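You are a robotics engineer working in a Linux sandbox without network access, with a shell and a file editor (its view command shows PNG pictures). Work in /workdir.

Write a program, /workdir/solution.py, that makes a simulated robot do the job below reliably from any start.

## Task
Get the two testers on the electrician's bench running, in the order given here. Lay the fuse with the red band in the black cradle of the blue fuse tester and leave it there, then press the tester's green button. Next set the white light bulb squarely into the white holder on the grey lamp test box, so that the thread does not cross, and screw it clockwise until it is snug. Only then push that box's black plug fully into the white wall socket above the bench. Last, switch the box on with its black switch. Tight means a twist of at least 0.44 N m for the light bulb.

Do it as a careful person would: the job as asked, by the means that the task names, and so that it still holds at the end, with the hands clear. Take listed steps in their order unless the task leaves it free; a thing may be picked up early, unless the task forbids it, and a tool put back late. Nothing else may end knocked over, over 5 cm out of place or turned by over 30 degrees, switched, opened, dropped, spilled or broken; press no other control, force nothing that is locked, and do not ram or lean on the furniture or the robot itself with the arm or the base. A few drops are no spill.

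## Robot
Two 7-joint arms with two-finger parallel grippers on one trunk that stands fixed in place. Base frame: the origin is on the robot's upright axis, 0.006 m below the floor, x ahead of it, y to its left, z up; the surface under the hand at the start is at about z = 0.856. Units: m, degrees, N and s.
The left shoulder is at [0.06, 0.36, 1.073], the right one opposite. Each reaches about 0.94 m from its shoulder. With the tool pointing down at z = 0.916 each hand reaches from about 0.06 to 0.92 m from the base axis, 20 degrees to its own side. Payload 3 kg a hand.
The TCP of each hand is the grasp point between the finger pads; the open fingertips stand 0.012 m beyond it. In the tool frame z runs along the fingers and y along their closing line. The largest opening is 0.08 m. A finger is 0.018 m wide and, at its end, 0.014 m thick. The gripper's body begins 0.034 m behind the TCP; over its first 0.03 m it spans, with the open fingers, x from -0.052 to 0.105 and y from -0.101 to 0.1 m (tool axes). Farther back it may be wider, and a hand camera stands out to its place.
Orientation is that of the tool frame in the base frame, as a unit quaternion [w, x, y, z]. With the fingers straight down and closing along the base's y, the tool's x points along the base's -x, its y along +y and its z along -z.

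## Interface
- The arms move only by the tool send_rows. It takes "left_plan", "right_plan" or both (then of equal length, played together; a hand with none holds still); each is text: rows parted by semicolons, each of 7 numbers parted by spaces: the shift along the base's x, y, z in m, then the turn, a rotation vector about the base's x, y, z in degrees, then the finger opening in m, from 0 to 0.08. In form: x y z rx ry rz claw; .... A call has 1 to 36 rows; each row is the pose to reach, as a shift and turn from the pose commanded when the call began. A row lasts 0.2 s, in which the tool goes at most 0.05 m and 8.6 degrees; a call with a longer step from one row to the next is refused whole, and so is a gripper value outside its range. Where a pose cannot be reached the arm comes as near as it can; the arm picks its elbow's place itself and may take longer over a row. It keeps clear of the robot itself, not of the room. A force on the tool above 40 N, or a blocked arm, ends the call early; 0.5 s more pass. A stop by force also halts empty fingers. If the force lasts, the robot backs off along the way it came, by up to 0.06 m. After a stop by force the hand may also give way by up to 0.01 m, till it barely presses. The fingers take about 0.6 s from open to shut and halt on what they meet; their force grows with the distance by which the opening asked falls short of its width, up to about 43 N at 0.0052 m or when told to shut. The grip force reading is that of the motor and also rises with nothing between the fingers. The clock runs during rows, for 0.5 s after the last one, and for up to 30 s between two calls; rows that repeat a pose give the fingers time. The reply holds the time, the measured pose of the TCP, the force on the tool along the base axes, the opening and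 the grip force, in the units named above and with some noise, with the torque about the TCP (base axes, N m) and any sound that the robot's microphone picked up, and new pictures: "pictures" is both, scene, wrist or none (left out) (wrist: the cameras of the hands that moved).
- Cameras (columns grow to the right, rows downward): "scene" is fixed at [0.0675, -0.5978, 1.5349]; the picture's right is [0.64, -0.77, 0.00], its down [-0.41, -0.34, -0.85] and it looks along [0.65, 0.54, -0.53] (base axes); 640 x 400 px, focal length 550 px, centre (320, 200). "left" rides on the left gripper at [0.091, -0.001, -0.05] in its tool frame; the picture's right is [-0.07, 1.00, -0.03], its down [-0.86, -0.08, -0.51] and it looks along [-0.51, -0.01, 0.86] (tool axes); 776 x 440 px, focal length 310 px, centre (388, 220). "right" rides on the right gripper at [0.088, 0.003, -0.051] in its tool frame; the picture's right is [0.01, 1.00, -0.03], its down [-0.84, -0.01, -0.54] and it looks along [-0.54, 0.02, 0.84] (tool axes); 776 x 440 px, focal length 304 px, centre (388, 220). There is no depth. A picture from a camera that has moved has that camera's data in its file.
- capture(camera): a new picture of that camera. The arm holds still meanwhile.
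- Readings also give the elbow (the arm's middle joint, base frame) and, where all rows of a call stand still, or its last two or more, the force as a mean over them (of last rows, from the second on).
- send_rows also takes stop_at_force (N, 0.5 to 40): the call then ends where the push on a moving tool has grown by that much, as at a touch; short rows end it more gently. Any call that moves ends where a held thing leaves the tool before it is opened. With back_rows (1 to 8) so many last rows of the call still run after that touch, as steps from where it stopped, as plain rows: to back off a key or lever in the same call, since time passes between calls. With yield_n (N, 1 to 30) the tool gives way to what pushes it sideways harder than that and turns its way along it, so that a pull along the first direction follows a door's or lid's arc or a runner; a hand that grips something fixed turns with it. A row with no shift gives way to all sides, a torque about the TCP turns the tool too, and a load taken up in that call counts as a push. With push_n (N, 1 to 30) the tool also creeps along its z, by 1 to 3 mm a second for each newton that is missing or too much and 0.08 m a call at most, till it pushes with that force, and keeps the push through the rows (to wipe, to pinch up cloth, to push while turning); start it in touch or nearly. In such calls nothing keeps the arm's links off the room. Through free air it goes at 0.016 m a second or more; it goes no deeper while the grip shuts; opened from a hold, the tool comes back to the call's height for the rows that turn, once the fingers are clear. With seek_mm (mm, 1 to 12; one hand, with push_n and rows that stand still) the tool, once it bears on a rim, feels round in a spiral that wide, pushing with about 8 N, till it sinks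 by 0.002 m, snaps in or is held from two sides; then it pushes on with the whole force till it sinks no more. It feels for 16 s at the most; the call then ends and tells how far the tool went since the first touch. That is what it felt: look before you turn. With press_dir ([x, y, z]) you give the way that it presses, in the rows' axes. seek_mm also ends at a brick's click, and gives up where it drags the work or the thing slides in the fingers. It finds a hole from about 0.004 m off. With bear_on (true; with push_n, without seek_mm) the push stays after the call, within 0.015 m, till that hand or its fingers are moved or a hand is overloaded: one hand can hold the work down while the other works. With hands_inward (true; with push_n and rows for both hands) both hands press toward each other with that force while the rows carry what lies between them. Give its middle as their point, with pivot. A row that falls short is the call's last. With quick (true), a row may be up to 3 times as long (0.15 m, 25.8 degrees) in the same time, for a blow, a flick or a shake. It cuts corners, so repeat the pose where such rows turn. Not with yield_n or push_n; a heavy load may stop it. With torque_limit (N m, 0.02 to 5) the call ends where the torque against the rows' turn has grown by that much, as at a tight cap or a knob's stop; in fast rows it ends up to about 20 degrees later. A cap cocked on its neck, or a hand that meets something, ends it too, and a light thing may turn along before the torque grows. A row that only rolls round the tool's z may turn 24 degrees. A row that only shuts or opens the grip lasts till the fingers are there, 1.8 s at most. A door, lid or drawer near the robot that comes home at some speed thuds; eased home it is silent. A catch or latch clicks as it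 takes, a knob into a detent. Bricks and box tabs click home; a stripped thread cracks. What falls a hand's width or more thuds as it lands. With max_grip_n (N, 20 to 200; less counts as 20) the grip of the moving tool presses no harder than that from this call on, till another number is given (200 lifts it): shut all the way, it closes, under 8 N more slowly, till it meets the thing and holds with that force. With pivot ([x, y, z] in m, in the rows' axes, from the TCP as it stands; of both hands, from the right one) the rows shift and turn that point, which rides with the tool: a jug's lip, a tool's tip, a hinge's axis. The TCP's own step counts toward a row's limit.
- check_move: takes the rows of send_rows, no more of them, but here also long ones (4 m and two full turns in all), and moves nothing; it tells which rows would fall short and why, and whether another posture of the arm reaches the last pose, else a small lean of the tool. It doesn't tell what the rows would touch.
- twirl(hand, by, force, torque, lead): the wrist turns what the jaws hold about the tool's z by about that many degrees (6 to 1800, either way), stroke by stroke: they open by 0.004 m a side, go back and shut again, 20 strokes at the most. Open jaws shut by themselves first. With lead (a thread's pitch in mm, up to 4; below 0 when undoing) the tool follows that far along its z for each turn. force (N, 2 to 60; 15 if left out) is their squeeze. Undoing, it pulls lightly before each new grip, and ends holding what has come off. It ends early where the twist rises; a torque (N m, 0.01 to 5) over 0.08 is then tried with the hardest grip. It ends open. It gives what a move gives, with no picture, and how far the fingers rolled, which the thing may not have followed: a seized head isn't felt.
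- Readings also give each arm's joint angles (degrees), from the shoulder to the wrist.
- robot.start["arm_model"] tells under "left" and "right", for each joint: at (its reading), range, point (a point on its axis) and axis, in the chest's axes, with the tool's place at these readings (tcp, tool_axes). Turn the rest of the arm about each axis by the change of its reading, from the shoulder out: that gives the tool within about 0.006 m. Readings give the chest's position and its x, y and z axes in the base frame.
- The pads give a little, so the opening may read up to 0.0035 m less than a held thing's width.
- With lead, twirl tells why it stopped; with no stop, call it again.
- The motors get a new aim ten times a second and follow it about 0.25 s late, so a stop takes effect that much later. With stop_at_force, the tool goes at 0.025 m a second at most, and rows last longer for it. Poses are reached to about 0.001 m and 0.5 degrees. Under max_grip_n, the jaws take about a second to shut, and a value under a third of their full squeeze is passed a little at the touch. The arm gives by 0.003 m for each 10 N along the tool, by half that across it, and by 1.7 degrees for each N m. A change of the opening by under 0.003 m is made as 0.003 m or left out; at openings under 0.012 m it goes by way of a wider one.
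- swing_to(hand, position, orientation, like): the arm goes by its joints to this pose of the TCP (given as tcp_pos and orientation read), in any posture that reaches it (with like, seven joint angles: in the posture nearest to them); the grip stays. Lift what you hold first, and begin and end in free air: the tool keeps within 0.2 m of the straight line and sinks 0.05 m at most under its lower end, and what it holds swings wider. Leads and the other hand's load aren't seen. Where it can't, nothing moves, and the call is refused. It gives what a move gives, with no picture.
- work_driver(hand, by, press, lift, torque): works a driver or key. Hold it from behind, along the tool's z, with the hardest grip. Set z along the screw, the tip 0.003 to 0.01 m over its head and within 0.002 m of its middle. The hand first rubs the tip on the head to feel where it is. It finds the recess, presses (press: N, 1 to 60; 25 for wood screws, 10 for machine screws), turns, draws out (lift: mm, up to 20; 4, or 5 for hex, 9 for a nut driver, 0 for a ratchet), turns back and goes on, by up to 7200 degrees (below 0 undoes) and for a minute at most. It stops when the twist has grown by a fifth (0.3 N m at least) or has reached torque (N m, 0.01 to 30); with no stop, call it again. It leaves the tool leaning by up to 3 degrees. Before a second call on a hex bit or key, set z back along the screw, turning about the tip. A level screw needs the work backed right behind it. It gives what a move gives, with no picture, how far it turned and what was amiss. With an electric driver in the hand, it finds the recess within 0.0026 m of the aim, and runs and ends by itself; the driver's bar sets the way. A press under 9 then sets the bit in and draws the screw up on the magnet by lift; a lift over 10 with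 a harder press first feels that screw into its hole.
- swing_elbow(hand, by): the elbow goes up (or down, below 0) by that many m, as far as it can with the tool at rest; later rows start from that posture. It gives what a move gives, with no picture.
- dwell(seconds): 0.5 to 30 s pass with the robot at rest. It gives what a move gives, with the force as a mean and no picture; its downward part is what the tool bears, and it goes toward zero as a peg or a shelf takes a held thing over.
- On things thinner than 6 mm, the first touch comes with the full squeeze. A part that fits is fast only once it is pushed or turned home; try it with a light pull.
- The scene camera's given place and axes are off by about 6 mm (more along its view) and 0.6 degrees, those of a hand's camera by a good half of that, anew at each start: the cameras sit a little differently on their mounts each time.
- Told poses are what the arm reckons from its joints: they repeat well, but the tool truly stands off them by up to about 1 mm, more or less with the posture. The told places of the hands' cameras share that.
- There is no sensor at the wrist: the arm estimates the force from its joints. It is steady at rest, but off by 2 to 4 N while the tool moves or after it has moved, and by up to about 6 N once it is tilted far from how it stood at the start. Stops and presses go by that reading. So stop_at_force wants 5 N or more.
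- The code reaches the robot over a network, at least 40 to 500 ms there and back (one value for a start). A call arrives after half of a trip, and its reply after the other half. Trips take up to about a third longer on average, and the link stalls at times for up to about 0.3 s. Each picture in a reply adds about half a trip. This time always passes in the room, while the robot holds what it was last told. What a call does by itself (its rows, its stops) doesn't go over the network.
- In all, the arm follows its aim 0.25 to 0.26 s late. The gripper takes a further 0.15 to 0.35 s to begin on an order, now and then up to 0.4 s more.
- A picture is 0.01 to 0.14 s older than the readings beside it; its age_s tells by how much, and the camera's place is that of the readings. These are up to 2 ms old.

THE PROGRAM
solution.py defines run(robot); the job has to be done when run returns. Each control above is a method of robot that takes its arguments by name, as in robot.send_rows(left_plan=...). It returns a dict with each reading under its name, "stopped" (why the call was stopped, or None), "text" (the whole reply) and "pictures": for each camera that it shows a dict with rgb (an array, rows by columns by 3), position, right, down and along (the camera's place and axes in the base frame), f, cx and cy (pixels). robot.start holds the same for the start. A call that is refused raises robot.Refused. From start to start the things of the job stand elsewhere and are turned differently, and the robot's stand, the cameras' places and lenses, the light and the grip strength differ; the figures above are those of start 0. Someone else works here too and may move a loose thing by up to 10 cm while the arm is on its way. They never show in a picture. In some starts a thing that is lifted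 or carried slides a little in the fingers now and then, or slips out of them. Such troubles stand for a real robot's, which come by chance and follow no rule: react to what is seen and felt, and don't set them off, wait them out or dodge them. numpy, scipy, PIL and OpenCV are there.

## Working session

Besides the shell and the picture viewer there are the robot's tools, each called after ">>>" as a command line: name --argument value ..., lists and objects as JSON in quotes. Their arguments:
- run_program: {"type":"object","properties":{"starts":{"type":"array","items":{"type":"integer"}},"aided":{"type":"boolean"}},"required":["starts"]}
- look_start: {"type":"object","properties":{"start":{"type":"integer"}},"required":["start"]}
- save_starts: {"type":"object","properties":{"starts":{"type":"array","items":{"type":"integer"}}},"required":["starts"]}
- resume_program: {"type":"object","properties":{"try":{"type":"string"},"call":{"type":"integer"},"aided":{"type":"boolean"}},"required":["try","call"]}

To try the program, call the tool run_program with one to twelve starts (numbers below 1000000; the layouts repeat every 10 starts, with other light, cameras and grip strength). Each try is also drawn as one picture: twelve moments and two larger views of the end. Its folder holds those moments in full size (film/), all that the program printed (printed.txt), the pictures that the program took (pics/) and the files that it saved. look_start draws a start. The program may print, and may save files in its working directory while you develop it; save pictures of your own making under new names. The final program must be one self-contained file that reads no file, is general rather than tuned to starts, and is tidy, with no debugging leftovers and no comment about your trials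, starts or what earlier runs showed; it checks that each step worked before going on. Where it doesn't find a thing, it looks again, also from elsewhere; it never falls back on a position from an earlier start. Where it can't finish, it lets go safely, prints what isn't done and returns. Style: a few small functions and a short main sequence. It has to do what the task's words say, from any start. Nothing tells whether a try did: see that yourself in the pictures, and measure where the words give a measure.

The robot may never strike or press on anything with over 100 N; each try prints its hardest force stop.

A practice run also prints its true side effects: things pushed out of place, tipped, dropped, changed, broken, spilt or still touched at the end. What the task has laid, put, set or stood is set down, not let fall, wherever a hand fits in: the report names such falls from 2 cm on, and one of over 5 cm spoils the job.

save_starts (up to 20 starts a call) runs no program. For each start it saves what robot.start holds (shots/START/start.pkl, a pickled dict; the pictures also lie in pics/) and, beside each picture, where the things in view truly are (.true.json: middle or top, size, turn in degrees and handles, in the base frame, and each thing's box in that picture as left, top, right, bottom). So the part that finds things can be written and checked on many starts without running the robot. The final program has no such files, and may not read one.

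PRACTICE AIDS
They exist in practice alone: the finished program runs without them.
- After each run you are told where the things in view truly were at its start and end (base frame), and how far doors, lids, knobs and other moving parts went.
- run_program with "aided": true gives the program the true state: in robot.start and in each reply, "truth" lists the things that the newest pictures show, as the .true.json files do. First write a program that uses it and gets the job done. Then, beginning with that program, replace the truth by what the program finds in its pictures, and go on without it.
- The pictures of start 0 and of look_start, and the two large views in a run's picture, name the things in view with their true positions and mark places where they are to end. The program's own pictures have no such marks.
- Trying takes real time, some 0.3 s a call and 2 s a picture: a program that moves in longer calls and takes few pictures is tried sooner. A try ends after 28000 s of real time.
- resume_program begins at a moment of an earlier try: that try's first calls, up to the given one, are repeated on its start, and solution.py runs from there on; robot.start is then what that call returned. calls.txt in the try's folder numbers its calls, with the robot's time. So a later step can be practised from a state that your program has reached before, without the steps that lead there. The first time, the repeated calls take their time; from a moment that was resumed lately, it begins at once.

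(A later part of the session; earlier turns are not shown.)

```bash
cd /workdir && cat dev/src/c_arm.py
```

```text
# ---------------------------------------------------------------- clearance

def balls(points, radius=0.0):
    return np.insert(np.asarray(points, float), 3, radius, axis=-1)


BOTTOM = np.array([0, 0, 1, -1])  # gives a sphere's lowest height
CAMERA = np.array([0.09, 0, -0.05])
HAND = np.vstack([
    balls(lattice((-0.01, -0.092, -0.1), (0.01, 0.092, -0.044), 0.024), 0.009),
    balls(lattice((-0.052, -0.016, -0.085), (-0.032, 0.016, -0.035))),
    balls([(0.093, 0, -0.068), (0.06, 0, -0.085)], 0.021),
    balls([(-0.04, -0.04, -0.127), (-0.055, -0.055, -0.127)], 0.028),
    balls([(0, 0, z) for z in np.linspace(-0.265, -0.125, 6)], 0.048)])


def swept(spheres, path):
    """Spheres that ride on the tool, for each pose of a path."""
    path = np.asarray(path)
    return balls(spheres[:, :3] @ path[:, :3, :3].swapaxes(1, 2) + place(path)[:, None], spheres[:, 3])


def hand(opening):
    return np.vstack([HAND, *map(balls, fingers(opening, FINGER_ROOT))])


def gaps(spheres, blocks):
    """The gap from each sphere (x, y, z, radius) to the nearest of the blocks (frame, low, high)."""
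    frames, low, high = map(np.float32, zip(*blocks))
    local = frames[:, :3, :3].swapaxes(1, 2) @ (np.float32(spheres.reshape(-1, 4).T[:3]).copy() - frames[:, :3, 3:])
    out = np.maximum(low[..., None] - local, local - high[..., None])
    nearest = np.min(np.linalg.norm(np.maximum(out, 0), axis=1) + np.minimum(out.max(1), 0), 0)
    return nearest.reshape(spheres.shape[:-1]) - spheres[..., 3]


def clearance(spheres, blocks):
    return gaps(spheres, blocks).min()


def hand_clearance(path, opening, blocks):
    """The gap that the hand keeps along a path; the fingertips may come closer."""
    tips = balls(np.vstack(fingers(opening, FINGER_TIP - (0, 0, 0.004))))
    return min(clearance(swept(hand(opening), path), blocks), 4 * clearance(swept(tips, path), blocks))


# ---------------------------------------------------------------- arms

# Poses to go through in straight lines; hold is the tool's pose on a thing, which a swing then takes to the later poses.
Option = namedtuple("Option", "cost poses opening hold later", defaults=[0.08, None, ()])
WIDEST_ANGLES = np.radians([(-118, -95, -135, 0, -180, -22, -210), (118, 95, 135, 163, 180, 150, 210)])
LONG_WAY = 8  # the cost of turning a load by more than half a turn
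LEVERS = np.array([0.6, 0.6, 0.5, 0.5, 0.25, 0.3, 0.12])  # about how far the hand is from each joint's axis
EASY_POSTURE = np.radians([0, 20, 0, 100, 0, 55, 0])
SEED_POSTURES = EASY_POSTURE + np.radians([50, 20, 80, 20, 160, 40, 170]) * np.random.default_rng(0).uniform(-1, 1, (60, 7))


class Chain:
    """An arm's kinematics, for many postures at once: each is a row of joint angles in radians."""

    def __init__(self, model, chest):
        self.zero = np.radians(model["at"])
        self.low, self.high = np.clip(np.radians(model["range"]).T, *WIDEST_ANGLES)
        self.tool = chest @ pose(model["tcp"], np.transpose(model["tool_axes"]))
        self.hinges = [chest @ pose(point, Rotation.align_vectors(axis, (0, 0, 1))[0].as_matrix())
                       for point, axis in zip(model["point"], model["axis"])]
        self.links = [inverse(one) @ other for one, other in zip(self.hinges, self.hinges[1:] + [self.tool])]

    def forward(self, postures):
        """The frames of the seven joints, each with its axis along z, and of the tool."""
        frames = [np.tile(self.hinges[0], (len(postures), 1, 1))]
        for link, change in zip(self.links, np.transpose(postures - self.zero)):
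            spin = np.tile(np.eye(4), (len(postures), 1, 1))
            spin[:, :2, :2] = np.transpose([[np.cos(change), np.sin(change)], [-np.sin(change), np.cos(change)]])
            frames.append(frames[-1] @ spin @ link)
        return np.array(frames)

    def solve(self, goal, postures, rounds=25):
        """Postures near the given ones that reach the goal, and which of them do."""
        for _ in range(rounds):
            frames = self.forward(postures)
            axes, tools = frames[:7, :, :3, 2], frames[7]
            reached = np.abs(goal - tools).max((1, 2)) < 5e-4
            if reached.all():
                break
            error = np.c_[place(goal - tools), np.cross(tools[:, :3, :3], goal[:3, :3], axis=-2).sum(2) / 2]
            motions = np.dstack([np.cross(axes, place(tools - frames[:7])), axes]).swapaxes(0, 1)
            unstopped = self.step(postures, motions, error) != postures
            postures = self.step(postures, motions * unstopped[..., None], error)
        return postures, reached

    def step(self, postures, motions, error):
        """One damped step against the tool's error, within the joints' limits."""
        change = motions @ np.linalg.solve(motions.swapaxes(1, 2) @ motions + 1e-4 * np.eye(6), error[..., None])
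        change = change[..., 0] / np.maximum(1, np.abs(change).max(1) / 0.4)
        return self.limited(postures + change)

    def limited(self, postures, slack=0.06):
        return np.clip(postures, self.low + slack, self.high - slack)

    def follow(self, path, firsts):
        """The series of postures that follow a path on from each of the first ones, as far as they can."""
        series = np.array(firsts)[:, None]
        for goal in path:
            if len(series):
                postures, reached = self.solve(goal, 0.7 * series[:, -1] + 0.3 * self.limited(series[:, -1], 0.45), 8)
                smooth = np.abs(postures - series[:, -1]).max(1) < 0.5
                series = np.hstack([series, postures[:, None]])[reached & smooth]
        return series

    def winding(self, *posture):
        """The tool's turn as a quaternion; those of two postures point apart if it turns the long way between them."""
        axes = np.array(self.hinges)[:, :3, 2]
        return reduce(mul, Rotation.from_rotvec(axes * (posture - self.zero)[:, None])).as_quat()

    def limbs(self, postures):
        """Spheres round the elbow, the forearm and the wrist."""
        elbow, wrist = self.forward(postures)[[3, 5]]
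        return np.hstack([balls(np.linspace(place(elbow), place(wrist), 6, axis=1), 0.075),
                          swept(balls([(0, 0, -0.07), (0, 0, 0.07)], 0.055), wrist)])

    def strain(self, postures):
        """A cost that grows near joint limits, near full stretch and with joint travel."""
        slack = np.minimum(postures - self.low, self.high - postures).min(0)
        slack[3] = min(slack[3], postures[:, 3].min() - 0.6)
        awkward = np.abs(postures - EASY_POSTURE)[:, [0, 2, 4]].mean()
        travel = np.abs(np.diff(postures, axis=0)).sum()
        return 3 * np.maximum(0.3 - slack, 0).sum() + 0.5 * awkward + 0.03 * travel


class Arm:
    """One arm with its gripper and its camera."""

    def __init__(self, robot, side):
        self.robot, self.side = robot, side
        chest = pose(robot.start["chest position"], np.transpose(robot.start["chest axes"]))
        self.chain = Chain(robot.start["arm_model"][side], chest)
        self.random = np.random.default_rng(0)
        self.mount_error = np.eye(4)
        self.opening = 0.08
        self.sounds = ""
        self.load = None
        self.way_back = []
        self.read(robot.start, UPRIGHT)

    def read(self, reply, aim):
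        """Take over the readings after a move to an aim; tell whether it ran to its end."""
        w, x, y, z = reply[self.side + "_orientation"]
        self.tool = pose(reply[self.side + "_tcp_pos"], Rotation.from_quat([x, y, z, w]).as_matrix())
        self.joints = np.radians(reply[self.side + "_joint angles"])
        self.width = reply[self.side + "_gripper_width"]
        move, spin = difference(self.tool, aim)
        self.aim = self.tool if reply["stopped"] or length(move) > 0.01 or length(spin) > 4 else aim
        self.sounds += str(reply.get("heard", ""))
        return not reply["stopped"]

    def play(self, path, **limits):
        for first in range(0, len(path), 36):
            goals = path[first:first + 36]
            rows = [np.r_[(*difference(self.aim, goal), self.opening)] for goal in goals]
            plan = "; ".join(" ".join(f"{value:.5f}" for value in row) for row in rows)
            if not self.read(self.robot.send_rows(**{self.side + "_plan": plan}, **limits), goals[-1]):
                return False
        return True

    def move(self, *poses, step=0.03, degrees=7.0):
        """Go through the poses in straight lines."""
        if not self.play(line([self.aim, *poses], step, degrees)):
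            raise Failed(f"the {self.side} hand was stopped on its way")

    def feel(self, goal, force, *via):
        """Go slowly toward the goal; tell whether a touch ended the move."""
        return not self.play(line([self.aim, *via, goal], 0.002), stop_at_force=force)

    def push(self, path, direction, force, **seeking):
        """Go along a path while pressing in a direction."""
        self.play(path, push_n=force, press_dir=direction.tolist(), **seeking)
        self.aim = self.tool

    def grip(self, opening):
        self.opening = opening
        self.play([self.aim] * 4)

    def picture(self):
        picture = self.robot.capture(camera=self.side)["pictures"][self.side]
        told = pose(picture["position"], np.transpose([picture[axis] for axis in ("right", "down", "along")]))
        return View(picture, self.tool @ self.mount_error @ inverse(self.tool) @ told)

    def look(self):
        """A picture with the fingers blanked out."""
        view = self.picture()
        for finger in fingers(self.width - 0.001, 1.1 * np.vstack([FINGER_TIP, FINGER_ROOT])):
            view.hide(apply(self.tool, finger))
        return view

    def calibrate(self):
        """Correct the camera's place by where it sees the open finger pads."""
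        views = [self.picture()]
        match = best_of(PADS.fit(self.tool @ pose(offset), views, (8, 8, 8, 0.5, 0, 0.5), 20)
                        for offset in lattice((-0.004,) * 3, (0.004,) * 3))
        if not match:
            raise Failed(f"the {self.side} camera does not see the fingers")
        self.mount_error = inverse(match.frame) @ self.tool @ self.mount_error

    def body(self, postures):
        """Spheres round the arm, the hand and its load in these postures."""
        spheres = [hand(self.width), *map(balls, fingers(self.width, FINGER_TIP))]
        if self.load:
            spheres.extend(swept(self.load[0].surface(), [inverse(self.load[1])]))
        return np.hstack([swept(np.vstack(spheres), self.chain.forward(postures)[7]), self.chain.limbs(postures)])

    def choose(self, options, blocks, from_here=False, margin=0.003, wanted=0.02, patience=25, dearest=np.inf):
        """The best option that is in reach and keeps the margin from the blocks, and the posture to begin it in."""
        def crowding(gap):
            return 5 * max(0, 1 - gap / wanted) ** 3 if gap > margin else np.inf

        def legs(option):
            return [(option.opening, *np.ravel(poses)) for poses in (option.poses, option.later) if len(poses)]

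        def path(poses):
            poses = np.reshape(poses, (-1, 4, 4))
            return line([self.tool if from_here else poses[0], *poses])

        @cache
        def tightness(opening, *poses):
            return crowding(hand_clearance(path(poses), opening, blocks))

        @cache
        def tracks(_, *poses):
            """The costs of following a leg in various postures, with the first and the last of these."""
            firsts, reached = self.chain.solve(path(poses)[0], [self.joints] if from_here else SEED_POSTURES)
            return [(self.chain.strain(series) + crowding(clearance(self.chain.limbs(series), blocks) / 2),
                     series[0], series[-1]) for series in self.chain.follow(path(poses), np.array(firsts)[reached])]

        def travel(joints, goal, loaded):
            """The cost of a swing; a load is best turned the short way, or a cord might wind round the hand."""
            return 0.15 * np.abs(goal - joints).sum() + LONG_WAY * bool(loaded and winding(*joints) @ winding(*goal) < 0)

        best, best_cost, winding = None, dearest, cache(self.chain.winding)
        ranked = [(option.cost + sum(tightness(*leg) for leg in legs(option)), option) for option in options]
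        for least, option in sorted(ranked, key=itemgetter(0)):
            if least + 0.4 >= best_cost or best and patience <= 0:
                break
            plans = [(least, [], self.joints)]
            for leg in legs(option):
                plans = plans and [min(((so_far + cost + travel(joints, first, firsts or self.load), [*firsts, first], last)
                                        for so_far, firsts, joints in plans), key=itemgetter(0))
                                   for cost, first, last in tracks(*leg) if cost < np.inf]
            patience -= bool(plans)
            for cost, firsts, _ in plans:
                if cost < best_cost:
                    best, best_cost = (option, firsts[0]), cost
        if best is None:
            raise Blocked(f"the {self.side} hand finds no clear way")
        return best

    def route(self, goal, lack):
        """Stops of a swing to the goal: drafts are bent till one has room, by ever milder standards."""
        def draft():
            stops = [self.joints, *self.way_back[:self.random.integers(len(self.way_back) + 1) * (rigour < 0.5)]]
            via = self.random.normal((stops[-1] + goal) / 2, 0.8 * np.sqrt(1 - rigour))
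            return evenly([*stops, self.chain.limited(via), goal])

        for rigour in np.geomspace(1, 0.06, 24):
            band = min((draft() for _ in range(12 if rigour < 1 else 1)), key=lambda band: lack(band, rigour).max())
            for _ in range(40):
                if lack(band, rigour).max() < 0.003:
                    self.way_back = shortcut(list(band), lambda *ends: lack(evenly(ends), rigour).max() < 0.004)[::-1]
                    return self.way_back[::-1]
                band = evenly([self.joints, *self.chain.limited(bent(band, partial(lack, rigour=rigour))[1:-1]), goal])
        raise Blocked(f"the {self.side} arm finds no clear way")

    def swing(self, postures):
        """Go through the postures; where one is refused, take the same way in a posture of the arm's choice."""
        for joints, tool in zip(postures, self.chain.forward(postures)[7]):
            x, y, z, w = Rotation.from_matrix(tool[:3, :3]).as_quat().tolist()
            try:
                reply = self.robot.swing_to(hand=self.side, position=place(tool).tolist(), orientation=[w, x, y, z],
                                            like=np.degrees(joints).tolist())
            except self.robot.Refused:
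                self.move(*self.chain.forward(joint_line([self.joints, joints], 0.1))[7])
            else:
                if not self.read(reply, tool):
                    raise Failed(f"the {self.side} arm was stopped on its way")


def joint_line(stops, step):
    """Postures at most a step apart through the given ones, the first left out."""
    return [joints for start, end in zip(stops, stops[1:])
            for joints in np.linspace(start, end, int(np.abs(end - start).max() / step) + 2)[1:]]


def evenly(stops):
    """Postures along the given ones, so spaced that the hand goes about as far from each to the next."""
    marks = np.cumsum([0, *length(np.diff(stops, axis=0) * LEVERS)])
    parts = np.linspace(0, marks[-1], int(marks[-1] / 0.015) + 3)
    return np.transpose([np.interp(parts, marks, angles) for angles in np.transpose(stops)])


def bent(band, lack):
    """A band of postures pushed one step out of wherever it lacks room."""
    lacks = lack(band)
    tight = np.flatnonzero(lacks)
    slopes = ([lack(band[tight] + nudge) for nudge in np.diag(0.004 / LEVERS)] - lacks[tight]).T / 0.004
    steps = np.minimum(lacks[tight] / (length(slopes) ** 2 + 0.01), 0.03 / (length(slopes) + 0.01))
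    shares = np.exp(-np.subtract.outer(np.arange(len(band)), tight) ** 2 / 12)
    return band - shares * steps @ slopes / LEVERS / shares.sum(1, keepdims=True).clip(1)


def shortcut(stops, free):
    """The stops without those that can be skipped."""
    last = next((n for n in range(len(stops) - 1, 1, -1) if free(stops[0], stops[n])), 1)
    return stops[:1] + shortcut(stops[last:], free) if stops else []
```

```bash
cd /workdir && cat dev/src/d_bench.py
```

```text
# ---------------------------------------------------------------- the bench

# Blocks to keep clear of, from the bench top below the socket: x into the wall, y to the left.
FURNITURE = {
    "bench": ((-0.58, -0.35, -0.5), (0.05, 0.97, 0)),
    "back wall": ((0.04, -1, -1), (1, 2, 2)),
    "side wall": ((-2, -1.5, -1), (1, -0.39, 2)),
    "drawer cabinet": ((-0.185, 0.14, 0.35), (0.1, 0.76, 0.64)),
    "parts bin": ((-0.52, -0.265, 0), (-0.31, -0.1, 0.072)),
    "socket plates": ((-0.54, 0.015, 0), (-0.325, 0.185, 0.02)),
    "back boxes": ((-0.54, 0.22, 0), (-0.357, 0.406, 0.035)),
    "junction boxes": ((-0.16, 0.464, 0), (0.05, 0.74, 0.028)),
    "tape rolls": ((-0.205, 0.745, 0), (0.05, 0.97, 0.04)),
}
TRUNK = ((-0.3, -0.25, 0), (0.12, 0.25, 1.2))
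LOOKOUTS = {"left": [(-0.35, 0.57), (-0.25, 0.4), (-0.45, 0.7)], "right": [(-0.2, 0.2), (-0.15, -0.05), (-0.25, 0.35)]}


class Bench:
    """What is known of the workplace. One arm works at it while the other one rests."""

    def __init__(self, robot):
        self.arm, self.idle = Arm(robot, "right"), Arm(robot, "left")
        self.mishaps = Failed, robot.Refused
        self.lookouts = {side: cycle(spots) for side, spots in LOOKOUTS.items()}
        self.ground = None
        self.frames = {}
        self.margin = 0.003
        self.missed = defaultdict(list)
        self.screwed = 0

    def use(self, side):
        if self.arm.side != side:
            self.park()
            self.arm, self.idle = self.idle, self.arm
        return self.arm

    def park(self):
        self.begin([Option(0, [rest_pose(self.arm)])])

    def toward_wall(self, frame, by):
        return pose(by * self.ground[:3, 0]) @ frame

    def furniture(self, *without):
        return [(self.ground, *corners) for name, corners in FURNITURE.items() if name not in without]

    def blocks(self, *without):
        """All that the arm has to keep clear of, the given things left out."""
        limbs = self.idle.body([self.idle.joints])[0, :, :3]
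        blocks = [(UPRIGHT, *TRUNK), (UPRIGHT, limbs.min(0) - 0.07, limbs.max(0) + 0.07)]
        blocks += self.furniture(*without)
        return blocks + [(frame, *MM * np.array(corners)) for thing, frame in self.frames.items()
                         if thing not in without for corners in thing.bulk]

    def begin(self, options, *without, **demands):
        """Choose one of the options, in which the given things may be touched, and swing to its first pose."""
        option, posture = self.arm.choose(options, self.blocks(*without), **demands)
        self.swing_to(posture)
        if not self.arm.load and option.opening != self.arm.opening:
            self.arm.grip(option.opening)
        return option

    def swing_to(self, posture):
        """Swing to a posture: close to things or low over the bench only near the ends, and within the cord's reach."""
        def measure(postures):
            spheres = arm.body(postures)
            return arm.chain.forward(postures)[7], gaps(spheres, blocks).T, (spheres @ BOTTOM).min(1)

        def lack(postures, rigour):
            tools, room, height = measure(postures)
            away = rigour * length(place(tools[:, None] - ends))
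            too_near = np.min(end_room.min(0) - 0.001 + 0.12 * away, 1, initial=0.03) - room
            too_low = np.min(end_height - 0.02 * (1 - rigour ** 2) + 0.5 * away, 1, initial=self.ground[2, 3] + 0.15) - height
            too_far = self.cord_strain(tools @ inverse(grip), ends @ inverse(grip), rigour) if load is PLUG else 0 * height
            return length(np.maximum(0, [*too_near, too_low / 3, too_far]).T)

        arm, (load, grip) = self.arm, self.arm.load or (None, None)
        blocks = self.blocks(load)
        ends, end_room, end_height = measure([arm.joints, posture])
        arm.swing(joint_line(arm.route(posture, lack), 0.45 if load else 0.9))

    def cord_strain(self, plugs, reached, rigour=0):
        """By how much these frames of the plug might overstretch the cord, given some that it does reach."""
        span = partial(cord_span, self.frames[BOX])
        return span(plugs) - max(CORD_LENGTH - 0.09 * rigour, *span(reached) + 0.004)

    def allows(self, plan, frames=(), margin=0.003):
        """Whether a plan could be made with this margin, if things had these other frames."""
        imagined = copy(self)
        imagined.frames, imagined.margin = self.frames | dict(frames), margin
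        try:
            plan(imagined)
        except Blocked:
            return False
        return True

    def look_at(self, target, distance, pitch, count, *without):
        """Pictures of a place from different sides."""
        tools = {(side, rise, far): pose(target) @ lean(side, pitch + rise) @ stand_off(distance + far)
                 for side, rise, far in product(range(-75, 91, 15), range(-15, 46, 15), (0, 0.05, 0.1))}
        eyes = {key: apply(tool, CAMERA) - target for key, tool in tools.items()}
        blocks, views = self.blocks(*without), []
        hidden = {key: clearance(balls(target + np.outer(np.linspace(0.25, 1, 16), eye)), blocks) < 0.02
                  for key, eye in eyes.items()}
        for _ in range(count):
            options = []
            for (side, rise, far), tool in tools.items():
                apart = min([55] + [angle(eyes[side, rise, far], place(view.camera) - target) for view in views])
                cost = abs(side + 20) / 90 + abs(rise) / 40 + 12 * far - apart / 20 + 4 * hidden[side, rise, far]
                options.append(Option(cost, [tool]))
            self.begin(options, wanted=0.04)
            views.append(self.arm.look())
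        return views

    def notice(self, things, views, middle, reach):
        """Note where the pictures show these things, within reach of a place."""
        def possible(frame):
            return clearance(balls([place(frame)]), self.furniture("bench")) > 0.004

        middle = apply(inverse(self.ground), middle)[:2]
        low, high = np.clip([middle - reach, middle + reach], (-0.55, -0.3), (-0.02, 0.92))
        for thing in things:
            known = [self.frames.pop(thing)] if thing in self.frames else []
            guesses = list(filter(possible, [*known, *thing.guesses(views, self.ground, low, high)]))
            match = guesses and thing.fit(views, guesses)
            if match and match.score() > thing.lookalike and possible(match.frame):
                self.frames[thing] = match.frame

    def survey(self, *things):
        """Look over the arm's side of the bench till these things are found."""
        for _ in LOOKOUTS[self.arm.side]:
            missing = [thing for thing in things if thing not in self.frames]
            if missing:
                middle = apply(self.ground, (*next(self.lookouts[self.arm.side]), 0.1))
                self.notice(missing, self.look_at(middle, 0.33, 0, 2), middle, 0.28)

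    def locate(self, thing, pitch=0, count=2, beside=()):
        """Find a thing and measure from close by where it is, and which other things lie beside it."""
        for _ in range(3):
            self.survey(thing)
            if thing in self.frames:
                middle = place(self.frames[thing])
                self.notice([thing, *beside], self.look_at(middle, 0.2, pitch, count, thing), middle, 0.057)
                if thing in self.frames and length(place(self.frames[thing]) - middle) < 0.04:
                    return self.frames[thing]
        raise Failed(f"the {thing.name} is nowhere to be seen")

    def confirm(self, thing, view):
        """A thing's frame as corrected by one more picture, which has to show it still there."""
        match = thing.shape.fit(self.frames[thing], [view], np.minimum(thing.slack, (2, 2, 1, 0.5, 0.5, 1)), 14)
        if match.support < 0.25:
            raise Failed(f"the {thing.name} is no longer where it was")
        return match.frame


def rest_pose(arm):
    return shift(0.34, 0.42 if arm.side == "left" else -0.42, 1.25) @ lean(0, 15)


def stand_off(distance):
    """The tool's shift from a place that its camera sees from this distance, clear of the fingers."""
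    return shift(*distance * np.array([0.42, 0, -0.91]) - CAMERA)


# ---------------------------------------------------------------- carrying

def raised(frame, by):
    return shift(z=by) @ frame


def grips_from(frame, headings, pitches, opening, back=0.05, cost=0):
    """Ways to bring the fingers round a frame's origin."""
    holds = [(frame @ lean(side, pitch), cost + abs(pitch) / 40) for side, pitch in product(headings, pitches)]
    return [Option(cost, [hold @ shift(z=-back), hold], opening, hold) for hold, cost in holds]


def with_leeway(grips, offsets=((0, 0, 0),), skews=((0, 0, 0),)):
    """Each grip's variants with the hand a little off and askew, the plainest first."""
    changes = sorted(((length(offset) / 0.008) ** 2 + length(skew) / 8, offset, skew) for offset, skew in product(offsets, skews))
    return [[Option(cost + extra, pose(offset) @ poses @ turn(*skew), opening, pose(offset) @ hold @ turn(*skew))
             for extra, offset, skew in changes] for cost, poses, opening, hold, _ in grips]


def corner_grips(side, cost):
    """Ways to take the plug across two of its corners."""
    return with_leeway(grips_from(shift(z=0.004), (side, side + 180), PITCHES, 0.074, cost=cost),
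                       [(0, 0, 0), (0, 0, 0.007)], product((0, -7, 7), [0], [0]))


def end_grips(side, cost):
    """Ways to take the plug by its ends, beside the sleeve; the fingers come in sideways and push a cord aside."""
    grips = []
    for pitch, roll in product(range(-35, 41, 15), (0, 180)):
        spots = turn(z=side) @ shift(0.0165, 0, 0.003 + pitch / 6000) @ [shift(0.014, 0, 0.012), UPRIGHT]
        beside, hold = spots @ lean(0, pitch, roll)
        grips.append([Option(cost + abs(pitch) / 40, [beside @ shift(z=-0.04), beside, hold], 0.052, hold)])
    return grips


PITCHES = range(-50, 51, 10)
FUSE_GRIPS = with_leeway(grips_from(shift(z=0.007), (0, 180), PITCHES, 0.028)
                         + grips_from(shift(z=0.007), (90, 270), PITCHES, 0.06, cost=1))
BULB_GRIPS = with_leeway(grips_from(UPRIGHT, range(0, 360, 30), range(0, 71, 10), 0.08, 0.07))
SIDE_GRIPS = with_leeway(grips_from(shift(z=0.004), (90, 270), range(-60, 61, 10), 0.05),
                         product([0], (0, -0.012, 0.012), (0, 0.007)),
                         [*product((0, -7, 7), [0], (0, -10, 10)), (-14, 0, 0), (14, 0, 0)])


@dataclass
class Errand:
    """A thing to be taken with one of the grips and brought to its place by one of the ways in."""
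    thing: Thing
    grips: list
    ways: list

    def way_out(self, bench, tool, hold):
        """Lift; a plug beside the switch is then drawn past it and away, or its cord might raise the lever."""
        lifted, lever = raised(tool, 0.012), bench.frames[BOX] @ SWITCH
        sleeve, spots = apply(lifted @ inverse(hold), SLEEVE), apply(lever, [(-0.05, -0.07, 0), (-0.04, -0.11, 0)])
        if self.thing is PLUG and length(sleeve - apply(lever, (0, -0.03, 0))) < 0.1:
            return [lifted, *(pose((spot - sleeve) * (1, 1, 0)) @ lifted for spot in spots)]
        return [lifted]

    def risk(self, bench, hold):
        """A cost for a grip that comes in along the cord, or is much like one that has missed."""
        palm, *others = place([hold, *bench.missed[self.thing]] @ shift(z=-0.05))
        along_cord = 2500 * min(0, palm[1]) ** 2 if self.thing is PLUG else 0
        return along_cord + sum(max(0, 4 - 130 * length(palm - other)) for other in others)

    def free_grips(self, bench):
        """Those variants of the grips that leave the hand more room than the plainer ones."""
        frame, blocks = bench.frames[self.thing], bench.blocks(self.thing)
        for variants in self.grips:
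            widest = -1
            for grip in variants:
                gap = hand_clearance(frame @ grip.poses, grip.opening, blocks)
                if gap > max(widest + 0.001, bench.margin):
                    yield grip._replace(cost=grip.cost + self.risk(bench, grip.hold), poses=frame @ grip.poses)
                widest = max(widest, gap)
                if not -0.03 < widest < 0.015:
                    break

    def options(self, bench):
        for cost, poses, opening, hold, _ in self.free_grips(bench):
            poses = [*poses, *self.way_out(bench, poses[-1], hold)]
            yield from (Option(cost + way.cost, poses, opening, hold, way.poses @ hold) for way in self.ways)

    def plan(self, bench, dearest=np.inf):
        bench.arm.choose(self.options(bench), bench.blocks(self.thing), margin=bench.margin, patience=0, dearest=dearest)

    def plan_plainly(self, bench):
        least = min(variants[0].cost for variants in self.grips)
        plain = [variants[:4] for variants in self.grips if variants[0].cost < least + 2]
        replace(self, grips=plain).plan(bench, least + LONG_WAY)

    def fetch(self, bench, once_lifted=lambda bench: None):
        """Pick the thing up and carry it."""
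        arm, thing, way = bench.arm, self.thing, bench.begin(self.options(bench), self.thing)
        via, goal = bench.confirm(thing, arm.look()) @ [inverse(bench.frames[thing]) @ way.poses[1], way.hold]
        bench.missed[thing].append(way.hold)  # till it has proved to hold
        if arm.feel(goal, 9, via) and length(place(goal - arm.tool)) > 0.005:
            raise Failed(f"something is in the way of the {thing.name}")
        arm.grip(0)
        arm.load = thing, way.hold
        arm.move(*self.way_out(bench, arm.aim, way.hold), step=0.005)
        once_lifted(bench)
        way_in = self.carry(bench)
        bench.missed[thing].pop()
        return way_in

    def carry(self, bench):
        """Swing the thing to the start of the best way in, anew if it turns in the fingers, and return that way."""
        arm = bench.arm
        check_load(arm)
        for _ in range(3):
            grip = arm.load[1]
            options = [Option(way.cost, way.poses @ grip, arm.width + 0.01) for way in self.ways]
            if self.thing is PLUG:
                unwind(bench, arm.choose(options, bench.blocks(PLUG), margin=-0.002)[1])
            way = bench.begin(options, self.thing, margin=-0.002)
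            check_load(arm)
            if length(difference(grip, arm.load[1])[1]) < 8:
                break
        return way.poses @ inverse(grip)


def check_load(arm):
    """See how the load sits between the fingers; return its match and the picture with it blanked out."""
    (thing, grip), view = arm.load, arm.look()
    if arm.width < 0.012:
        raise Failed(f"the {thing.name} is not in the hand")
    if thing is PLUG and arm.width < 0.0368:  # the squeeze has set it square to the pads
        skew = np.degrees(np.cross(grip[:3, 1], (np.sign(grip[0, 1]), 0, 0)))
        grip = pose(place(grip), (turn(*skew) @ grip)[:3, :3])
    match = thing.fit_in_hand(view, arm.tool, grip)
    arm.load = thing, inverse(match.frame) @ arm.tool
    view.hide(apply(match.frame, thing.shape.samples[:, :3]))
    return match, view


def insert(bench, target, seat, short, seek=False):
    """Ease the load along its axis into a seat on the target, trying round it while it stops too short."""
    arm, seat = bench.arm, inverse(bench.frames[target]) @ seat
    for aside in [(0, 0, 0), *lathe([(0.002, 0)], 6)]:
        match, view = check_load(arm)
        if match.support < 0.22:
            raise Failed(f"the {arm.load[0].name} sits askew in the hand")
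        goal = bench.confirm(target, view) @ seat @ pose(aside)
        arm.move(goal @ shift(z=0.026) @ arm.load[1], step=0.005, degrees=3)
        touched = arm.feel(goal @ shift(z=-0.0075) @ arm.load[1], 6)
        if seek:
            arm.push([arm.aim] * 2, -goal[:3, 2], 12, seek_mm=6)
            check_load(arm)
        reached = inverse(goal) @ arm.tool @ inverse(arm.load[1])
        if touched and reached[2, 3] < short and reached[2, 2] > 0.98:
            return
        arm.move(goal @ shift(z=0.028 - reached[2, 3]) @ reached @ arm.load[1], step=0.005)
    raise Failed(f"the {arm.load[0].name} does not go into the {target.name}")


def let_go(bench):
    thing, grip = bench.arm.load
    bench.frames[thing], bench.arm.load = bench.arm.tool @ inverse(grip), None
    withdraw(bench, thing)


def withdraw(bench, *without):
    """Open the fingers a little and draw them back from what they were at."""
    arm, options = bench.arm, []
    arm.grip(min(0.08, arm.width + 0.016))
    for back, up in product((0.07, 0.05, 0.03), (0, 0.02, -0.02)):
        end = raised(arm.aim @ shift(z=-back), up)
        room = min(0.04, clearance(balls([place(end)]), bench.blocks()))
        options.append(Option(10 * abs(up) - 20 * back - 200 * room, [end], arm.width))
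    try:
        way, _ = arm.choose(options, bench.blocks(*without), from_here=True, margin=-0.003, wanted=0.01)
        arm.move(*way.poses, step=0.015)
    except Blocked:
        arm.feel(arm.aim @ shift(z=-0.04), 10)


def press(bench, thing, spot, pitches, forces, sound):
    """Push with shut fingers on a spot of a thing, harder each time till the sound comes; tell whether it did."""
    arm, frame, spot = bench.arm, bench.frames[thing], raised(spot, 0.012)
    way = bench.begin(grips_from(frame @ spot, range(0, 360, 30), pitches, 0, 0.035), thing)
    frame, touch = bench.confirm(thing, arm.look()), inverse(frame) @ way.poses[1]
    arm.move(frame @ raised(touch, 0.012), step=0.01)
    arm.sounds = ""
    for force in forces:
        if sound not in arm.sounds:
            arm.feel(frame @ raised(touch, -0.024), force)
    arm.move(frame @ raised(touch, 0.012), way.poses[0], step=0.01)
    return sound in arm.sounds


# ---------------------------------------------------------------- making way

def stood(frame, spot, more):
    """A frame set upright on a spot and turned by some more degrees."""
    return pose(spot) @ turn(z=heading(frame[:, 0]) + more)


def cord_span(box, plugs):
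    """How much cord it takes from the box to frames of the plug, round the box's corner if need be."""
    x, y, z = (place(inverse(box) @ plugs @ pose(SLEEVE)) - CORD).T
    corner = np.copysign(0.08, y) * np.clip(np.minimum(-x, 0.08 - z) / 0.04, 0, 1)
    return np.abs(corner) + np.sqrt(x ** 2 + (y - corner) ** 2 + z ** 2)


def bearing(bench, plug):
    """By how many degrees a frame of the plug has to turn for its sleeve to face where the cord leaves the box."""
    return heading(apply(turn(z=90) @ inverse(plug) @ bench.frames[BOX], CORD))


def shed_the_cord(bench):
    """Turn the lifted plug to face the box, no farther from it than now, so that a cord across it slides off."""
    arm, away, outlet = bench.arm, bearing(bench, bench.frames[PLUG]), apply(bench.frames[BOX], CORD)
    if abs(away) < 70 or arm.width < 0.039:
        return
    out, blocks, options = place(bench.frames[PLUG]) - outlet, bench.blocks(PLUG), []
    for side, rise, roll in product(range(-60, 61, 20), (25, 40, 55, 70), range(-60, 61, 30)):
        plug = pose(outlet) @ turn(z=heading(out) + side - 90) @ turn(x=rise) @ shift(y=length(out)) @ turn(y=roll)
        tool = plug @ turn(z=np.copysign(abs(away) - 80, -away)) @ arm.load[1]
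        if clearance(swept(PLUG.surface(), line([arm.aim, tool]) @ inverse(arm.load[1])), blocks) > 0.008:
            options.append(Option((abs(side) + rise / 2 + abs(roll)) / 60, [tool], arm.width))
    with suppress(Blocked):
        arm.move(*arm.choose(options, blocks, from_here=True, margin=-0.002)[0].poses, step=0.01, degrees=5)


def unwind(bench, posture):
    """If the hand has to turn the long way to a posture, let it do so while it points along the plug's cord."""
    arm, outlet, options = bench.arm, pose(apply(bench.frames[BOX], CORD)), []
    for side, pitch, roll, way in product(range(-90, 91, 45), (10, 30, 50), range(0, 360, 30), (1, -1)):
        tool = outlet @ lean(side, pitch, roll) @ shift(z=-0.16)
        options.append(Option(pitch / 40, [tool @ turn(z=way * more) for more in (0, 140, 280)], arm.width))
    if arm.chain.winding(*arm.joints) @ arm.chain.winding(*posture) < 0:
        arm.move(*bench.begin(options, dearest=LONG_WAY).poses)


def open_places(bench, thing, reach=1, degrees=0):
    """Frames within reach of its present one in which a thing could stand freely, the handiest first."""
    frame, blocks, spheres, ends = bench.frames[thing], bench.blocks(thing, "bench"), thing.surface(), []
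    spots = apply(raised(bench.ground, thing.rests[0][0]), lattice((-0.27, -0.2, 0), (-0.06, 0.8, 0), 0.03))
    for spot, more in product(spots[length(spots - place(frame)) < reach], range(-degrees, degrees + 1, 15)):
        gap = clearance(swept(spheres, [stood(frame, spot, more)]), blocks)
        if gap > 0.015:
            ends.append((60 * length(spot - place(frame)) ** 2 + abs(more) / 60 + 0.4 / (gap + 0.02), spot, more))
    return [stood(frame, spot, more) for _, spot, more in sorted(ends, key=lambda entry: entry[0])]


def ways_down(ends):
    return [Option(rank / 4, [raised(end, 0.02), raised(end, 0.005)]) for rank, end in enumerate(ends)]


def set_down(bench):
    bench.arm.feel(raised(bench.arm.aim, -0.026), 6)
    let_go(bench)


def make_way(bench, errand, thing, grips, places):
    """While an errand is blocked, move the thing to where it is not, if possible even if the thing springs back."""
    def works(end):
        return bench.allows(errand.plan_plainly, {thing: end}, 0.008)

    def doubts(end):
        short = line([end, bench.frames[thing]], 0.01, 4)
        spares = [short[len(short) // 6], short[len(short) // 3], end @ turn(z=15), end @ turn(z=-15)]
        return sum(not works(spare) for spare in spares)

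    side = bench.arm.side
    for _ in range(3):
        if bench.allows(errand.plan):
            return
        ends = sorted(islice(filter(works, places(bench)), 12), key=doubts)
        bench.use("right")
        Errand(thing, grips, ways_down(ends)).fetch(bench)
        set_down(bench)
        bench.locate(thing, 10, 3)
        bench.use(side)


def recover(bench):
    """After a mishap, put back what the hand holds and draw it back."""
    arm = bench.arm
    if arm.load and arm.width > 0.012:
        thing = arm.load[0]
        with suppress(Blocked):
            Errand(thing, [], ways_down([bench.frames[thing], *open_places(bench, thing, 0.1, 90)])).carry(bench)
        set_down(bench)
    arm.load = None
    if arm.opening < arm.width - 0.005 or bench.frames and clearance(balls([place(arm.tool)]), bench.blocks()) < 0.03:
        withdraw(bench, FUSE, BULB, PLUG)
```

```bash
cd /workdir && cat dev/src/b_vision.py dev/src/bb_things.py; cat dev/jit.py; cat dev/mk; cat dev/lg
```

```text
# ---------------------------------------------------------------- vision

LIGHT, RED, BLUE = np.eye(3)
FINGER_TIP = lattice((-0.009, 0, -0.012), (0.009, 0.014, 0.012))
FINGER_ROOT = lattice((-0.01, 0.008, -0.04), (0.01, 0.026, -0.02))


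def fingers(opening, shape):
    one = shape + (0, opening / 2, 0)
    return [one, one * (1, -1, 1)]


def blur(picture, width):
    return cv2.GaussianBlur(picture, (0, 0), width)


class View:
    """A picture as three tints: brightness, red against green, and blue against yellow."""

    def __init__(self, picture, camera):
        self.camera, self.focal = camera, picture["f"]
        self.centre = np.array([picture["cx"], picture["cy"]]) - 0.5
        red, green, blue = np.moveaxis(picture["rgb"] / np.median(picture["rgb"][::4, ::4], axis=(0, 1)), 2, 0)
        light = (red + green + blue) / 3
        colours = np.dstack([red - green, blue - (red + green) / 2]) / (light[..., None] + 0.15)
        self.tints = np.float32(np.dstack([blur(2 * np.sqrt(light), 0.6), blur(colours, 1)]))

    def project(self, points):
        local = apply(inverse(self.camera), points)
        return self.centre + self.focal * local[..., :2] / np.maximum(local[..., 2:], 0.01)

    def sample(self, pixels):
        """The tints at an n x m array of pixels; NaN where nothing is seen."""
        if pixels.size == 0:
            return np.zeros((*pixels.shape[:2], 3))
        return cv2.remap(self.tints, np.float32(pixels), None, cv2.INTER_LINEAR, borderValue=(np.nan,) * 3)

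    def glows(self, middle):
        """Whether the glass round a place is bright and without any shading."""
        light = self.sample(self.project(middle + lathe([(0.014, -0.005), (0.014, 0.012)]))[None])[0] @ LIGHT
        light = light[np.isfinite(light)]
        return len(light) > 20 and light.mean() > 2.3 and light.std() < 0.01 * light.mean()

    def hide(self, points):
        cv2.fillConvexPoly(self.tints, cv2.convexHull(np.int32(self.project(points))), (np.nan,) * 3)


def part(points, tint, spacing=0.002, bare=lambda normal: True):
    """Samples along the edges of a convex part that stands out from its surround by the tint.

    A sample holds its place, the edge's direction, the normals of the faces on either side
    (zero for a face that isn't bare), the tint and a weight.
    """
    hull, samples = ConvexHull(points), []
    normals = np.array([normal * bare(normal) for normal in hull.equations[:, :3]])
    for face, corner in product(np.flatnonzero(normals.any(1)), range(3)):
        inner, start, end = points[np.roll(hull.simplices[face], -corner)]
        normal, beyond = normals[face], normals[hull.neighbors[face, corner]]
        if normal @ beyond < 0.9999:
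            along = (end - start) * np.sign(np.cross(end - start, normal) @ (start - inner))
            count = int(length(along) / spacing) + 1
            samples += [np.r_[start + (end - start) * (n + 0.5) / count, along, normal, beyond, tint,
                              length(along) / spacing / count] for n in range(count)]
    return np.array(samples)


class Match(namedtuple("Match", "evidence support frame")):
    """A fitted frame, with the sum and the share of its outline that lies on edges; true if convincing."""

    def __bool__(self):
        return bool(self.support > 0.45 and self.evidence > 12)

    def score(self):
        return self.support + self.evidence / 200


def best_of(matches):
    return max(matches, key=lambda match: match.evidence)


class Shape:
    """A thing's looks: its parts, and the convex body that hides those behind it (if plain, also those before it)."""

    def __init__(self, body, main, *parts, plain=False):
        self.planes = ConvexHull(body).equations + (0, 0, 0, 0.0005)
        self.main, self.samples, self.plain = main, np.vstack([main, *parts]), plain

    def outline(self, eye, samples):
        """Those samples that show on an outline from a place, and the directions out of it."""
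        sight = eye - samples[:, :3]
        front, beyond = (np.einsum("ij,ij->i", samples[:, n:n + 3], sight) > 0 for n in (6, 9))
        samples = samples[front & ~beyond]
        start, end = (points @ self.planes[:, :3].T + self.planes[:, 3] for points in (samples[:, :3], eye))
        crossing = start / (start - end + 1e-12)
        enters = np.where(start > end, crossing, -1 if self.plain else 0).max(1)
        samples = samples[enters >= np.where(start > end, 1, crossing).min(1)]
        outward = np.cross(samples[:, :3] - eye, samples[:, 3:6])
        return samples, outward / length(outward)[:, None]

    def edges(self, frame, view, reach):
        """Look for edges up to reach pixels beside the outline.

        Gives for each sample: how its outline moves with the six freedoms of the frame,
        the edge's offset, the edge's strength (0 to 1) and the sample's weight.
        """
        camera = inverse(frame) @ view.camera
        samples, outward = self.outline(place(camera), self.samples)
        points, rays = samples[:, :3], samples[:, :3] - place(camera)
        outward /= length(outward @ camera[:3, :2])[:, None]
        motion = outward * (view.focal / (rays @ camera[:3, 2]))[:, None]
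        steps = np.arange(-reach - 1.5, reach + 1.6, 0.5)
        pixels = view.project(apply(frame, points))[:, None] + steps[:, None] * (outward @ camera[:3, :2])[:, None]
        profiles = np.sum(view.sample(pixels) * samples[:, None, 12:15], 2)
        seen = np.isfinite(profiles[:, np.abs(steps) <= 2]).all(1)
        drops = profiles[seen, :-4] - profiles[seen, 4:]
        before, drop, after, steps = drops[:, :-2], drops[:, 1:-1], drops[:, 2:], steps[3:-3]
        peaks = np.where((drop > before) & (drop >= after), np.maximum(drop, 0), 0)
        offsets = steps + np.where(peaks > 0, (after - before) / (8 * drop - 4 * before - 4 * after + 1e-6), 0)
        best = np.arange(len(drop)), np.argmax(np.tanh(peaks / 2) / (1 + (steps / reach) ** 2), 1)
        return np.c_[motion, np.cross(points, motion)][seen], offsets[best], np.minimum(peaks[best], 1), samples[seen, 15]

    def fit(self, frame, views, slack, widest=8, axes=np.eye(3)):
        """Move the frame till the outline lies on edges; slack (mm, degrees) is its freedom along the axes."""
        modes, moved = np.kron(np.eye(2), axes) * np.r_[np.divide(slack[:3], 1000), np.radians(slack[3:])], np.zeros(6)
        for reach in np.geomspace(max(widest, 8), 2, 7).round():
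            motion, offsets, strengths, weights = map(
                np.concatenate, zip(*(self.edges(frame, view, reach) for view in views)))
            motion, step = motion @ modes, np.zeros(6)
            for scale in (reach, reach / 2, reach / 3):
                trust = weights * strengths / (1 + ((offsets - motion @ step) / scale) ** 2) ** 2 / 2
                step = np.linalg.solve((motion.T * trust) @ motion + np.eye(6), (motion.T * trust) @ offsets - moved)
            moved, step = moved + step, modes @ step
            frame = frame @ shift(*step[:3]) @ turn(*np.degrees(step[3:]))
        agreement = weights @ (strengths / (1 + offsets ** 4))
        return Match(agreement - 0.35 * weights.sum(), agreement / (weights.sum() + 10), frame)


@dataclass(eq=False)
class Thing:
    name: str
    shape: Shape
    grain: float  # the step of a search for it
    rests: list  # the heights and turns in which it may lie
    slack: tuple  # how far it may be off such a rest, in mm and degrees
    bulk: list  # the corners of blocks that enclose it, in mm
    lookalike: float = 0  # the score that other things may reach with its shape

    def surface(self):
        return balls(np.vstack([lattice(*MM * np.array(corners), 0.03) for corners in self.bulk]))

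    def contrast(self, frame, view, offsets):
        """How well the main part stands out from its surround, with the frame shifted by each offset."""
        samples, outward = self.shape.outline(place(inverse(frame) @ view.camera), self.shape.main)
        if len(samples) == 0:
            return np.zeros(len(offsets))
        spread = np.searchsorted(np.cumsum(samples[:, 15]), np.linspace(0, 0.95, 20) * samples[:, 15].sum())
        inside, outside = (view.sample(view.project(offsets[:, None] + apply(frame, probes[spread])))
                           for probes in (samples[:, :3] + way * self.grain * outward for way in (-1, 1)))
        steps = np.tanh((inside - outside) @ samples[0, 12:15] / 2)
        return np.where(np.isfinite(steps), steps, 0.3).mean(1)

    def guesses(self, views, ground, low, high):
        """The likeliest frames within a rectangle on the ground frame."""
        offsets = lattice((-0.06, -0.06, 0), (0.06, 0.06, 0), self.grain)
        for height, turned in self.rests:
            frames = [ground @ pose(middle) @ turned for middle in lattice((*low, height), (*high, height), 0.115)]
            scores = np.array([sum(self.contrast(frame, view, offsets) for view in views) for frame in frames])
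            for tile in np.argsort(-scores.max(1))[:2 + len(frames) // 20]:
                yield pose(offsets[scores[tile].argmax()]) @ frames[tile]

    def fit(self, views, guesses):
        """The best match that one of the guessed frames leads to, whichever way round."""
        matches = []
        for frame in guesses:
            scale = max(view.focal / length(place(frame - view.camera)) for view in views)
            matches.append(self.shape.fit(frame, views, self.slack, 1.5 * self.grain * scale))
        frames = [match.frame for match in sorted(matches, key=lambda match: -match.evidence)[:4]]
        frames += [frames[0] @ turn(z=yaw) for yaw in (90, 180, 270)]
        return best_of(self.shape.fit(frame, views, self.slack) for frame in frames)

    def fit_in_hand(self, view, tool, grip):
        """The match between the fingers: as it was gripped, unless it clearly has slid or pivoted since."""
        def likelihood(match):
            slide, pivot = difference(tool, match.frame @ grip)
            return match.score() - 10 * length(slide) - length(pivot) / 130

        fit = partial(self.shape.fit, views=[view], axes=grip[:3, :3])
        changes = product(lattice((-0.007, 0, -0.007), (0.007, 0, 0.007), 0.007), range(-28, 29, 14))
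        stayed = fit(tool @ inverse(grip), slack=(1, 0.5, 1, 0.3, 0.5, 0.3))
        moved = max((fit(tool @ pose(slide) @ turn(y=pivot) @ inverse(grip), slack=(4, 1.5, 4, 3, 5, 3), widest=20)
                     for slide, pivot in changes), key=likelihood)
        return moved if likelihood(moved) > likelihood(stayed) + 0.12 else stayed


# ---------------------------------------------------------------- the things (sizes in mm)

MM = 0.001
UPRIGHT = np.eye(4)


def rod(radius, start, end, frame=UPRIGHT, sides=24):
    return MM * apply(frame, lathe([(radius, start), (radius, end)], sides))


def slab(low, high):
    return lattice(MM * np.array(low), MM * np.array(high))


def pads_shape():
    profile = ((-8, -5.4), (10.2, -5.4), (10.2, 9), (0, 12), (-8, 11.5))
    pads = fingers(0.08, MM * np.array([(x, y, z) for y in (0, 8.4) for x, z in profile]))
    return Shape(pads[0], *(part(pad, -8 * LIGHT) for pad in pads))


def fuse_shape(colour):
    def side(normal):
        return abs(normal[0]) < 0.5

    band, white, core = (rod(radius, -end, end, turn(y=90), 8) for radius, end in ((9.4, 3.2), (9.1, 14.9), (9, 23)))
    whole = MM * apply(turn(y=90), lathe([(7.8, -25), (9.3, -23), (9.3, 23), (7.8, 25)], 8))
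    return Shape(core, part(band, colour, 0.001, side), part(white, 8 * LIGHT, 0.003, side), part(whole, 25 * BLUE, 0.003))


def tester_shape():
    case = MM * rounded((-124, -19, -50), (33, 111, -9), 8)
    brass = (slab((-101.5, y, -5.5), (-68.5, y + 17.7, -5.3)) for y in (17.15, 57.15))
    return Shape(case, part(case, 4 * BLUE, 0.005), part(rod(9, -6, -1, shift(-1.5)), -5 * RED - 2 * BLUE),
                 part(slab((-15, 24, -8), (15, 94.4, -7.8)), 4 * LIGHT),
                 *(part(contact, 3 * LIGHT - 3 * BLUE) for contact in brass))


def bulb_shape():
    glass = MM * lathe([(14, -55.5), (29.5, -19.9), (30.2, -0.9), (21.5, 18.2), (9.5, 25)])
    return Shape(glass, part(glass, 6 * LIGHT + 12 * BLUE), part(rod(13, -79.5, -55.5), -10 * LIGHT))


def box_shape():
    case = MM * rounded((-60, -70, -95), (140, 70, -25), 6.5)
    return Shape(case, part(case, 30 * BLUE, 0.006), part(rod(20, -25, 0), 10 * LIGHT),
                 part(rod(15.1, -0.2, 0), -6 * LIGHT), part(slab((79.4, -71, -75), (100.6, -70, -45)), -10 * LIGHT))


def plug_shape():
    body, outlet = MM * rounded((-18, -20, -12), (18, 20, 12), 6.4), shift(z=1.8) @ turn(x=90)
    return Shape(body, part(body, -8 * LIGHT), part(rod(5.25, 20, 34.3, outlet), -8 * LIGHT, 0.001),
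                 part(rod(3, 34.3, 42, outlet), -8 * LIGHT, bare=lambda normal: abs(normal[1]) < 0.5), plain=True)


def socket_shape():
    plate = slab((0, -41.5, -41.5), (6.9, 41.5, 41.5))
    holes = (rod(2.75, 0, 0.3, shift(y=y, z=-0.4) @ turn(y=90)) for y in (-9.5, 9.5))
    return Shape(plate, part(plate, 8 * LIGHT, 0.004), part(rod(24.1, 0, 0.3, turn(y=90)), 8 * LIGHT, 0.006),
                 *(part(hole, -5 * LIGHT, 0.0006) for hole in holes))


def rests(height, step, tilt=UPRIGHT, span=360):
    return [(height, turn(z=yaw) @ tilt) for yaw in range(0, span, step)]


PADS = pads_shape()
SOCKET = Thing("wall socket", socket_shape(), 0.015, [(0.17, turn(z=yaw)) for yaw in (-10, 0, 10)],
               (30, 30, 15, 0, 0, 10), [((0, -42, -42), (42, 42, 42))])
FUSE, BLUE_FUSE, YELLOW_FUSE = (
    Thing(name + " fuse", fuse_shape(colour), 0.0033, rests(0.009, 30, span=180) + rests(0.051, 30, span=180),
          (10, 10, 4, 0, 3, 20), [((-25, -9, -9), (25, 9, 9))])
    for name, colour in (("red", 4 * RED + 2 * BLUE), ("blue", 3 * BLUE), ("yellow", -3 * BLUE - 2 * RED)))
TESTER = Thing("fuse tester", tester_shape(), 0.015, rests(0.05, 20), (10, 10, 3, 0, 0, 20),
               [((-125, -20, -50), (35, 112, -9)), ((-108, 11, -9), (-62, 81, 1)), ((-10, -10, -9), (10, 10, 0))])
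BULB = Thing("bulb", bulb_shape(), 0.008, rests(0.08, 360) + rests(0.153, 360) + rests(0.033, 30, turn(x=78)),
             (10, 10, 10, 10, 10, 0),
             [((-18, -18, 10), (18, 18, 25)), ((-27, -27, -40), (27, 27, 10)), ((-13, -13, -80), (13, 13, -40))])
BOX = Thing("lamp test box", box_shape(), 0.015, rests(0.095, 15), (10, 10, 3, 0, 0, 20),
            [((-60, -70, -95), (140, 70, -25)), ((-19, -19, -25), (19, 19, 0))])
PLUG = Thing("plug", plug_shape(), 0.007,
             [rest for tilt in (0, 35, -30, -60) for rest in rests(0.031 - abs(tilt) / 8000, 30, turn(x=tilt))]
             + rests(0.17, 360, turn(y=-90) @ turn(z=-90)),
             (10, 10, 3, 10, 10, 20), [((-17, -19, -12), (17, 19, 12)), ((-12, -2, -31), (12, 2, -12))], 0.86)

CRADLE = shift(-0.085, 0.046, 0.001) @ turn(z=90)  # the fuse's place, from the tester's button
HOLDER = shift(z=0.06)  # the bulb's place before it is turned, from the holder's mouth
SWITCH = shift(0.09, -0.07, -0.06)  # the lever's pivot, from the holder's mouth
CORD = (0.16, 0, -0.07)  # where the cord leaves the box, from the holder's mouth
SLEEVE = (0, -0.05, 0)  # where the cord leaves the plug
CORD_LENGTH = 0.255  # as far as the cord surely reaches between its stiff ends
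PLUGGED = shift(-0.012) @ turn(y=-90) @ turn(z=-90)  # the plug's place with its cord down, from the socket


"""python3 dev/jit.py RUN:fit count : plan the plug from a recorded state, jittered"""
import sys; sys.path.insert(0,'/workdir/dev')
from replay import *
run,n=sys.argv[1].split(':'); r=np.random.default_rng(0)
for k in range(int(sys.argv[2])):
    b,F=state(run,int(n)); u=lambda s:r.uniform(-s,s,3)*(k>0)
    b.frames[PLUG]=TRUE[PLUG]=pose(u(.002)*(1,1,0))@b.frames[PLUG]@turn(*u(3))
    b.frames[BULB]=b.frames[BOX]@HOLDER; b.arm.robot.w=.04; b.arm.robot.swing_to('right',0,0,np.degrees(b.arm.joints)); OUT.clear(); t=time.time()
    try: fetch_the_plug(b)
    except Failed as e: say('FAILED',e)
    print(run,*[o for o in OUT if o[0]!='<'],'%.0fs'%(time.time()-t),flush=True)
#!/bin/bash
# usage: dev/mk [extra files]  -> solution.py (with debug hooks);  dev/mk final -> clean
cd /workdir; if [ "$1" = final ]; then cat dev/src/a_* dev/src/b_* dev/src/bb_* dev/src/[c-e]_* > solution.py; else cat dev/src/a_* dev/src/b_* dev/src/bb_* dev/src/[c-e]_* "$@" dev/dbg.py dev/dbg2.py > solution.py; fi; python3 -B -c "import solution"
#!/bin/bash
# usage: [A=from-pattern] dev/lg RUNPREFIX [grep pattern]
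for d in /workdir/runs/$1*; do echo "=== ${d##*/}"; sed -n "/${A:-.}/,\$p" $d/log.txt | grep -E "${2:-^[^.]}" | sed 's/ q \[[^]]*\]//; s/send_rows //; s/  */ /g; s/lamp test //; s/stopped in row.*//; s/stop_at_//; s/, .press_dir.: [^]]*]//; s/head //g; s/ lean /\//g; s/ xz /\//g; s/\[ /[/g; s/ \]/]/g' | cut -c1-${W:-150}; done
```

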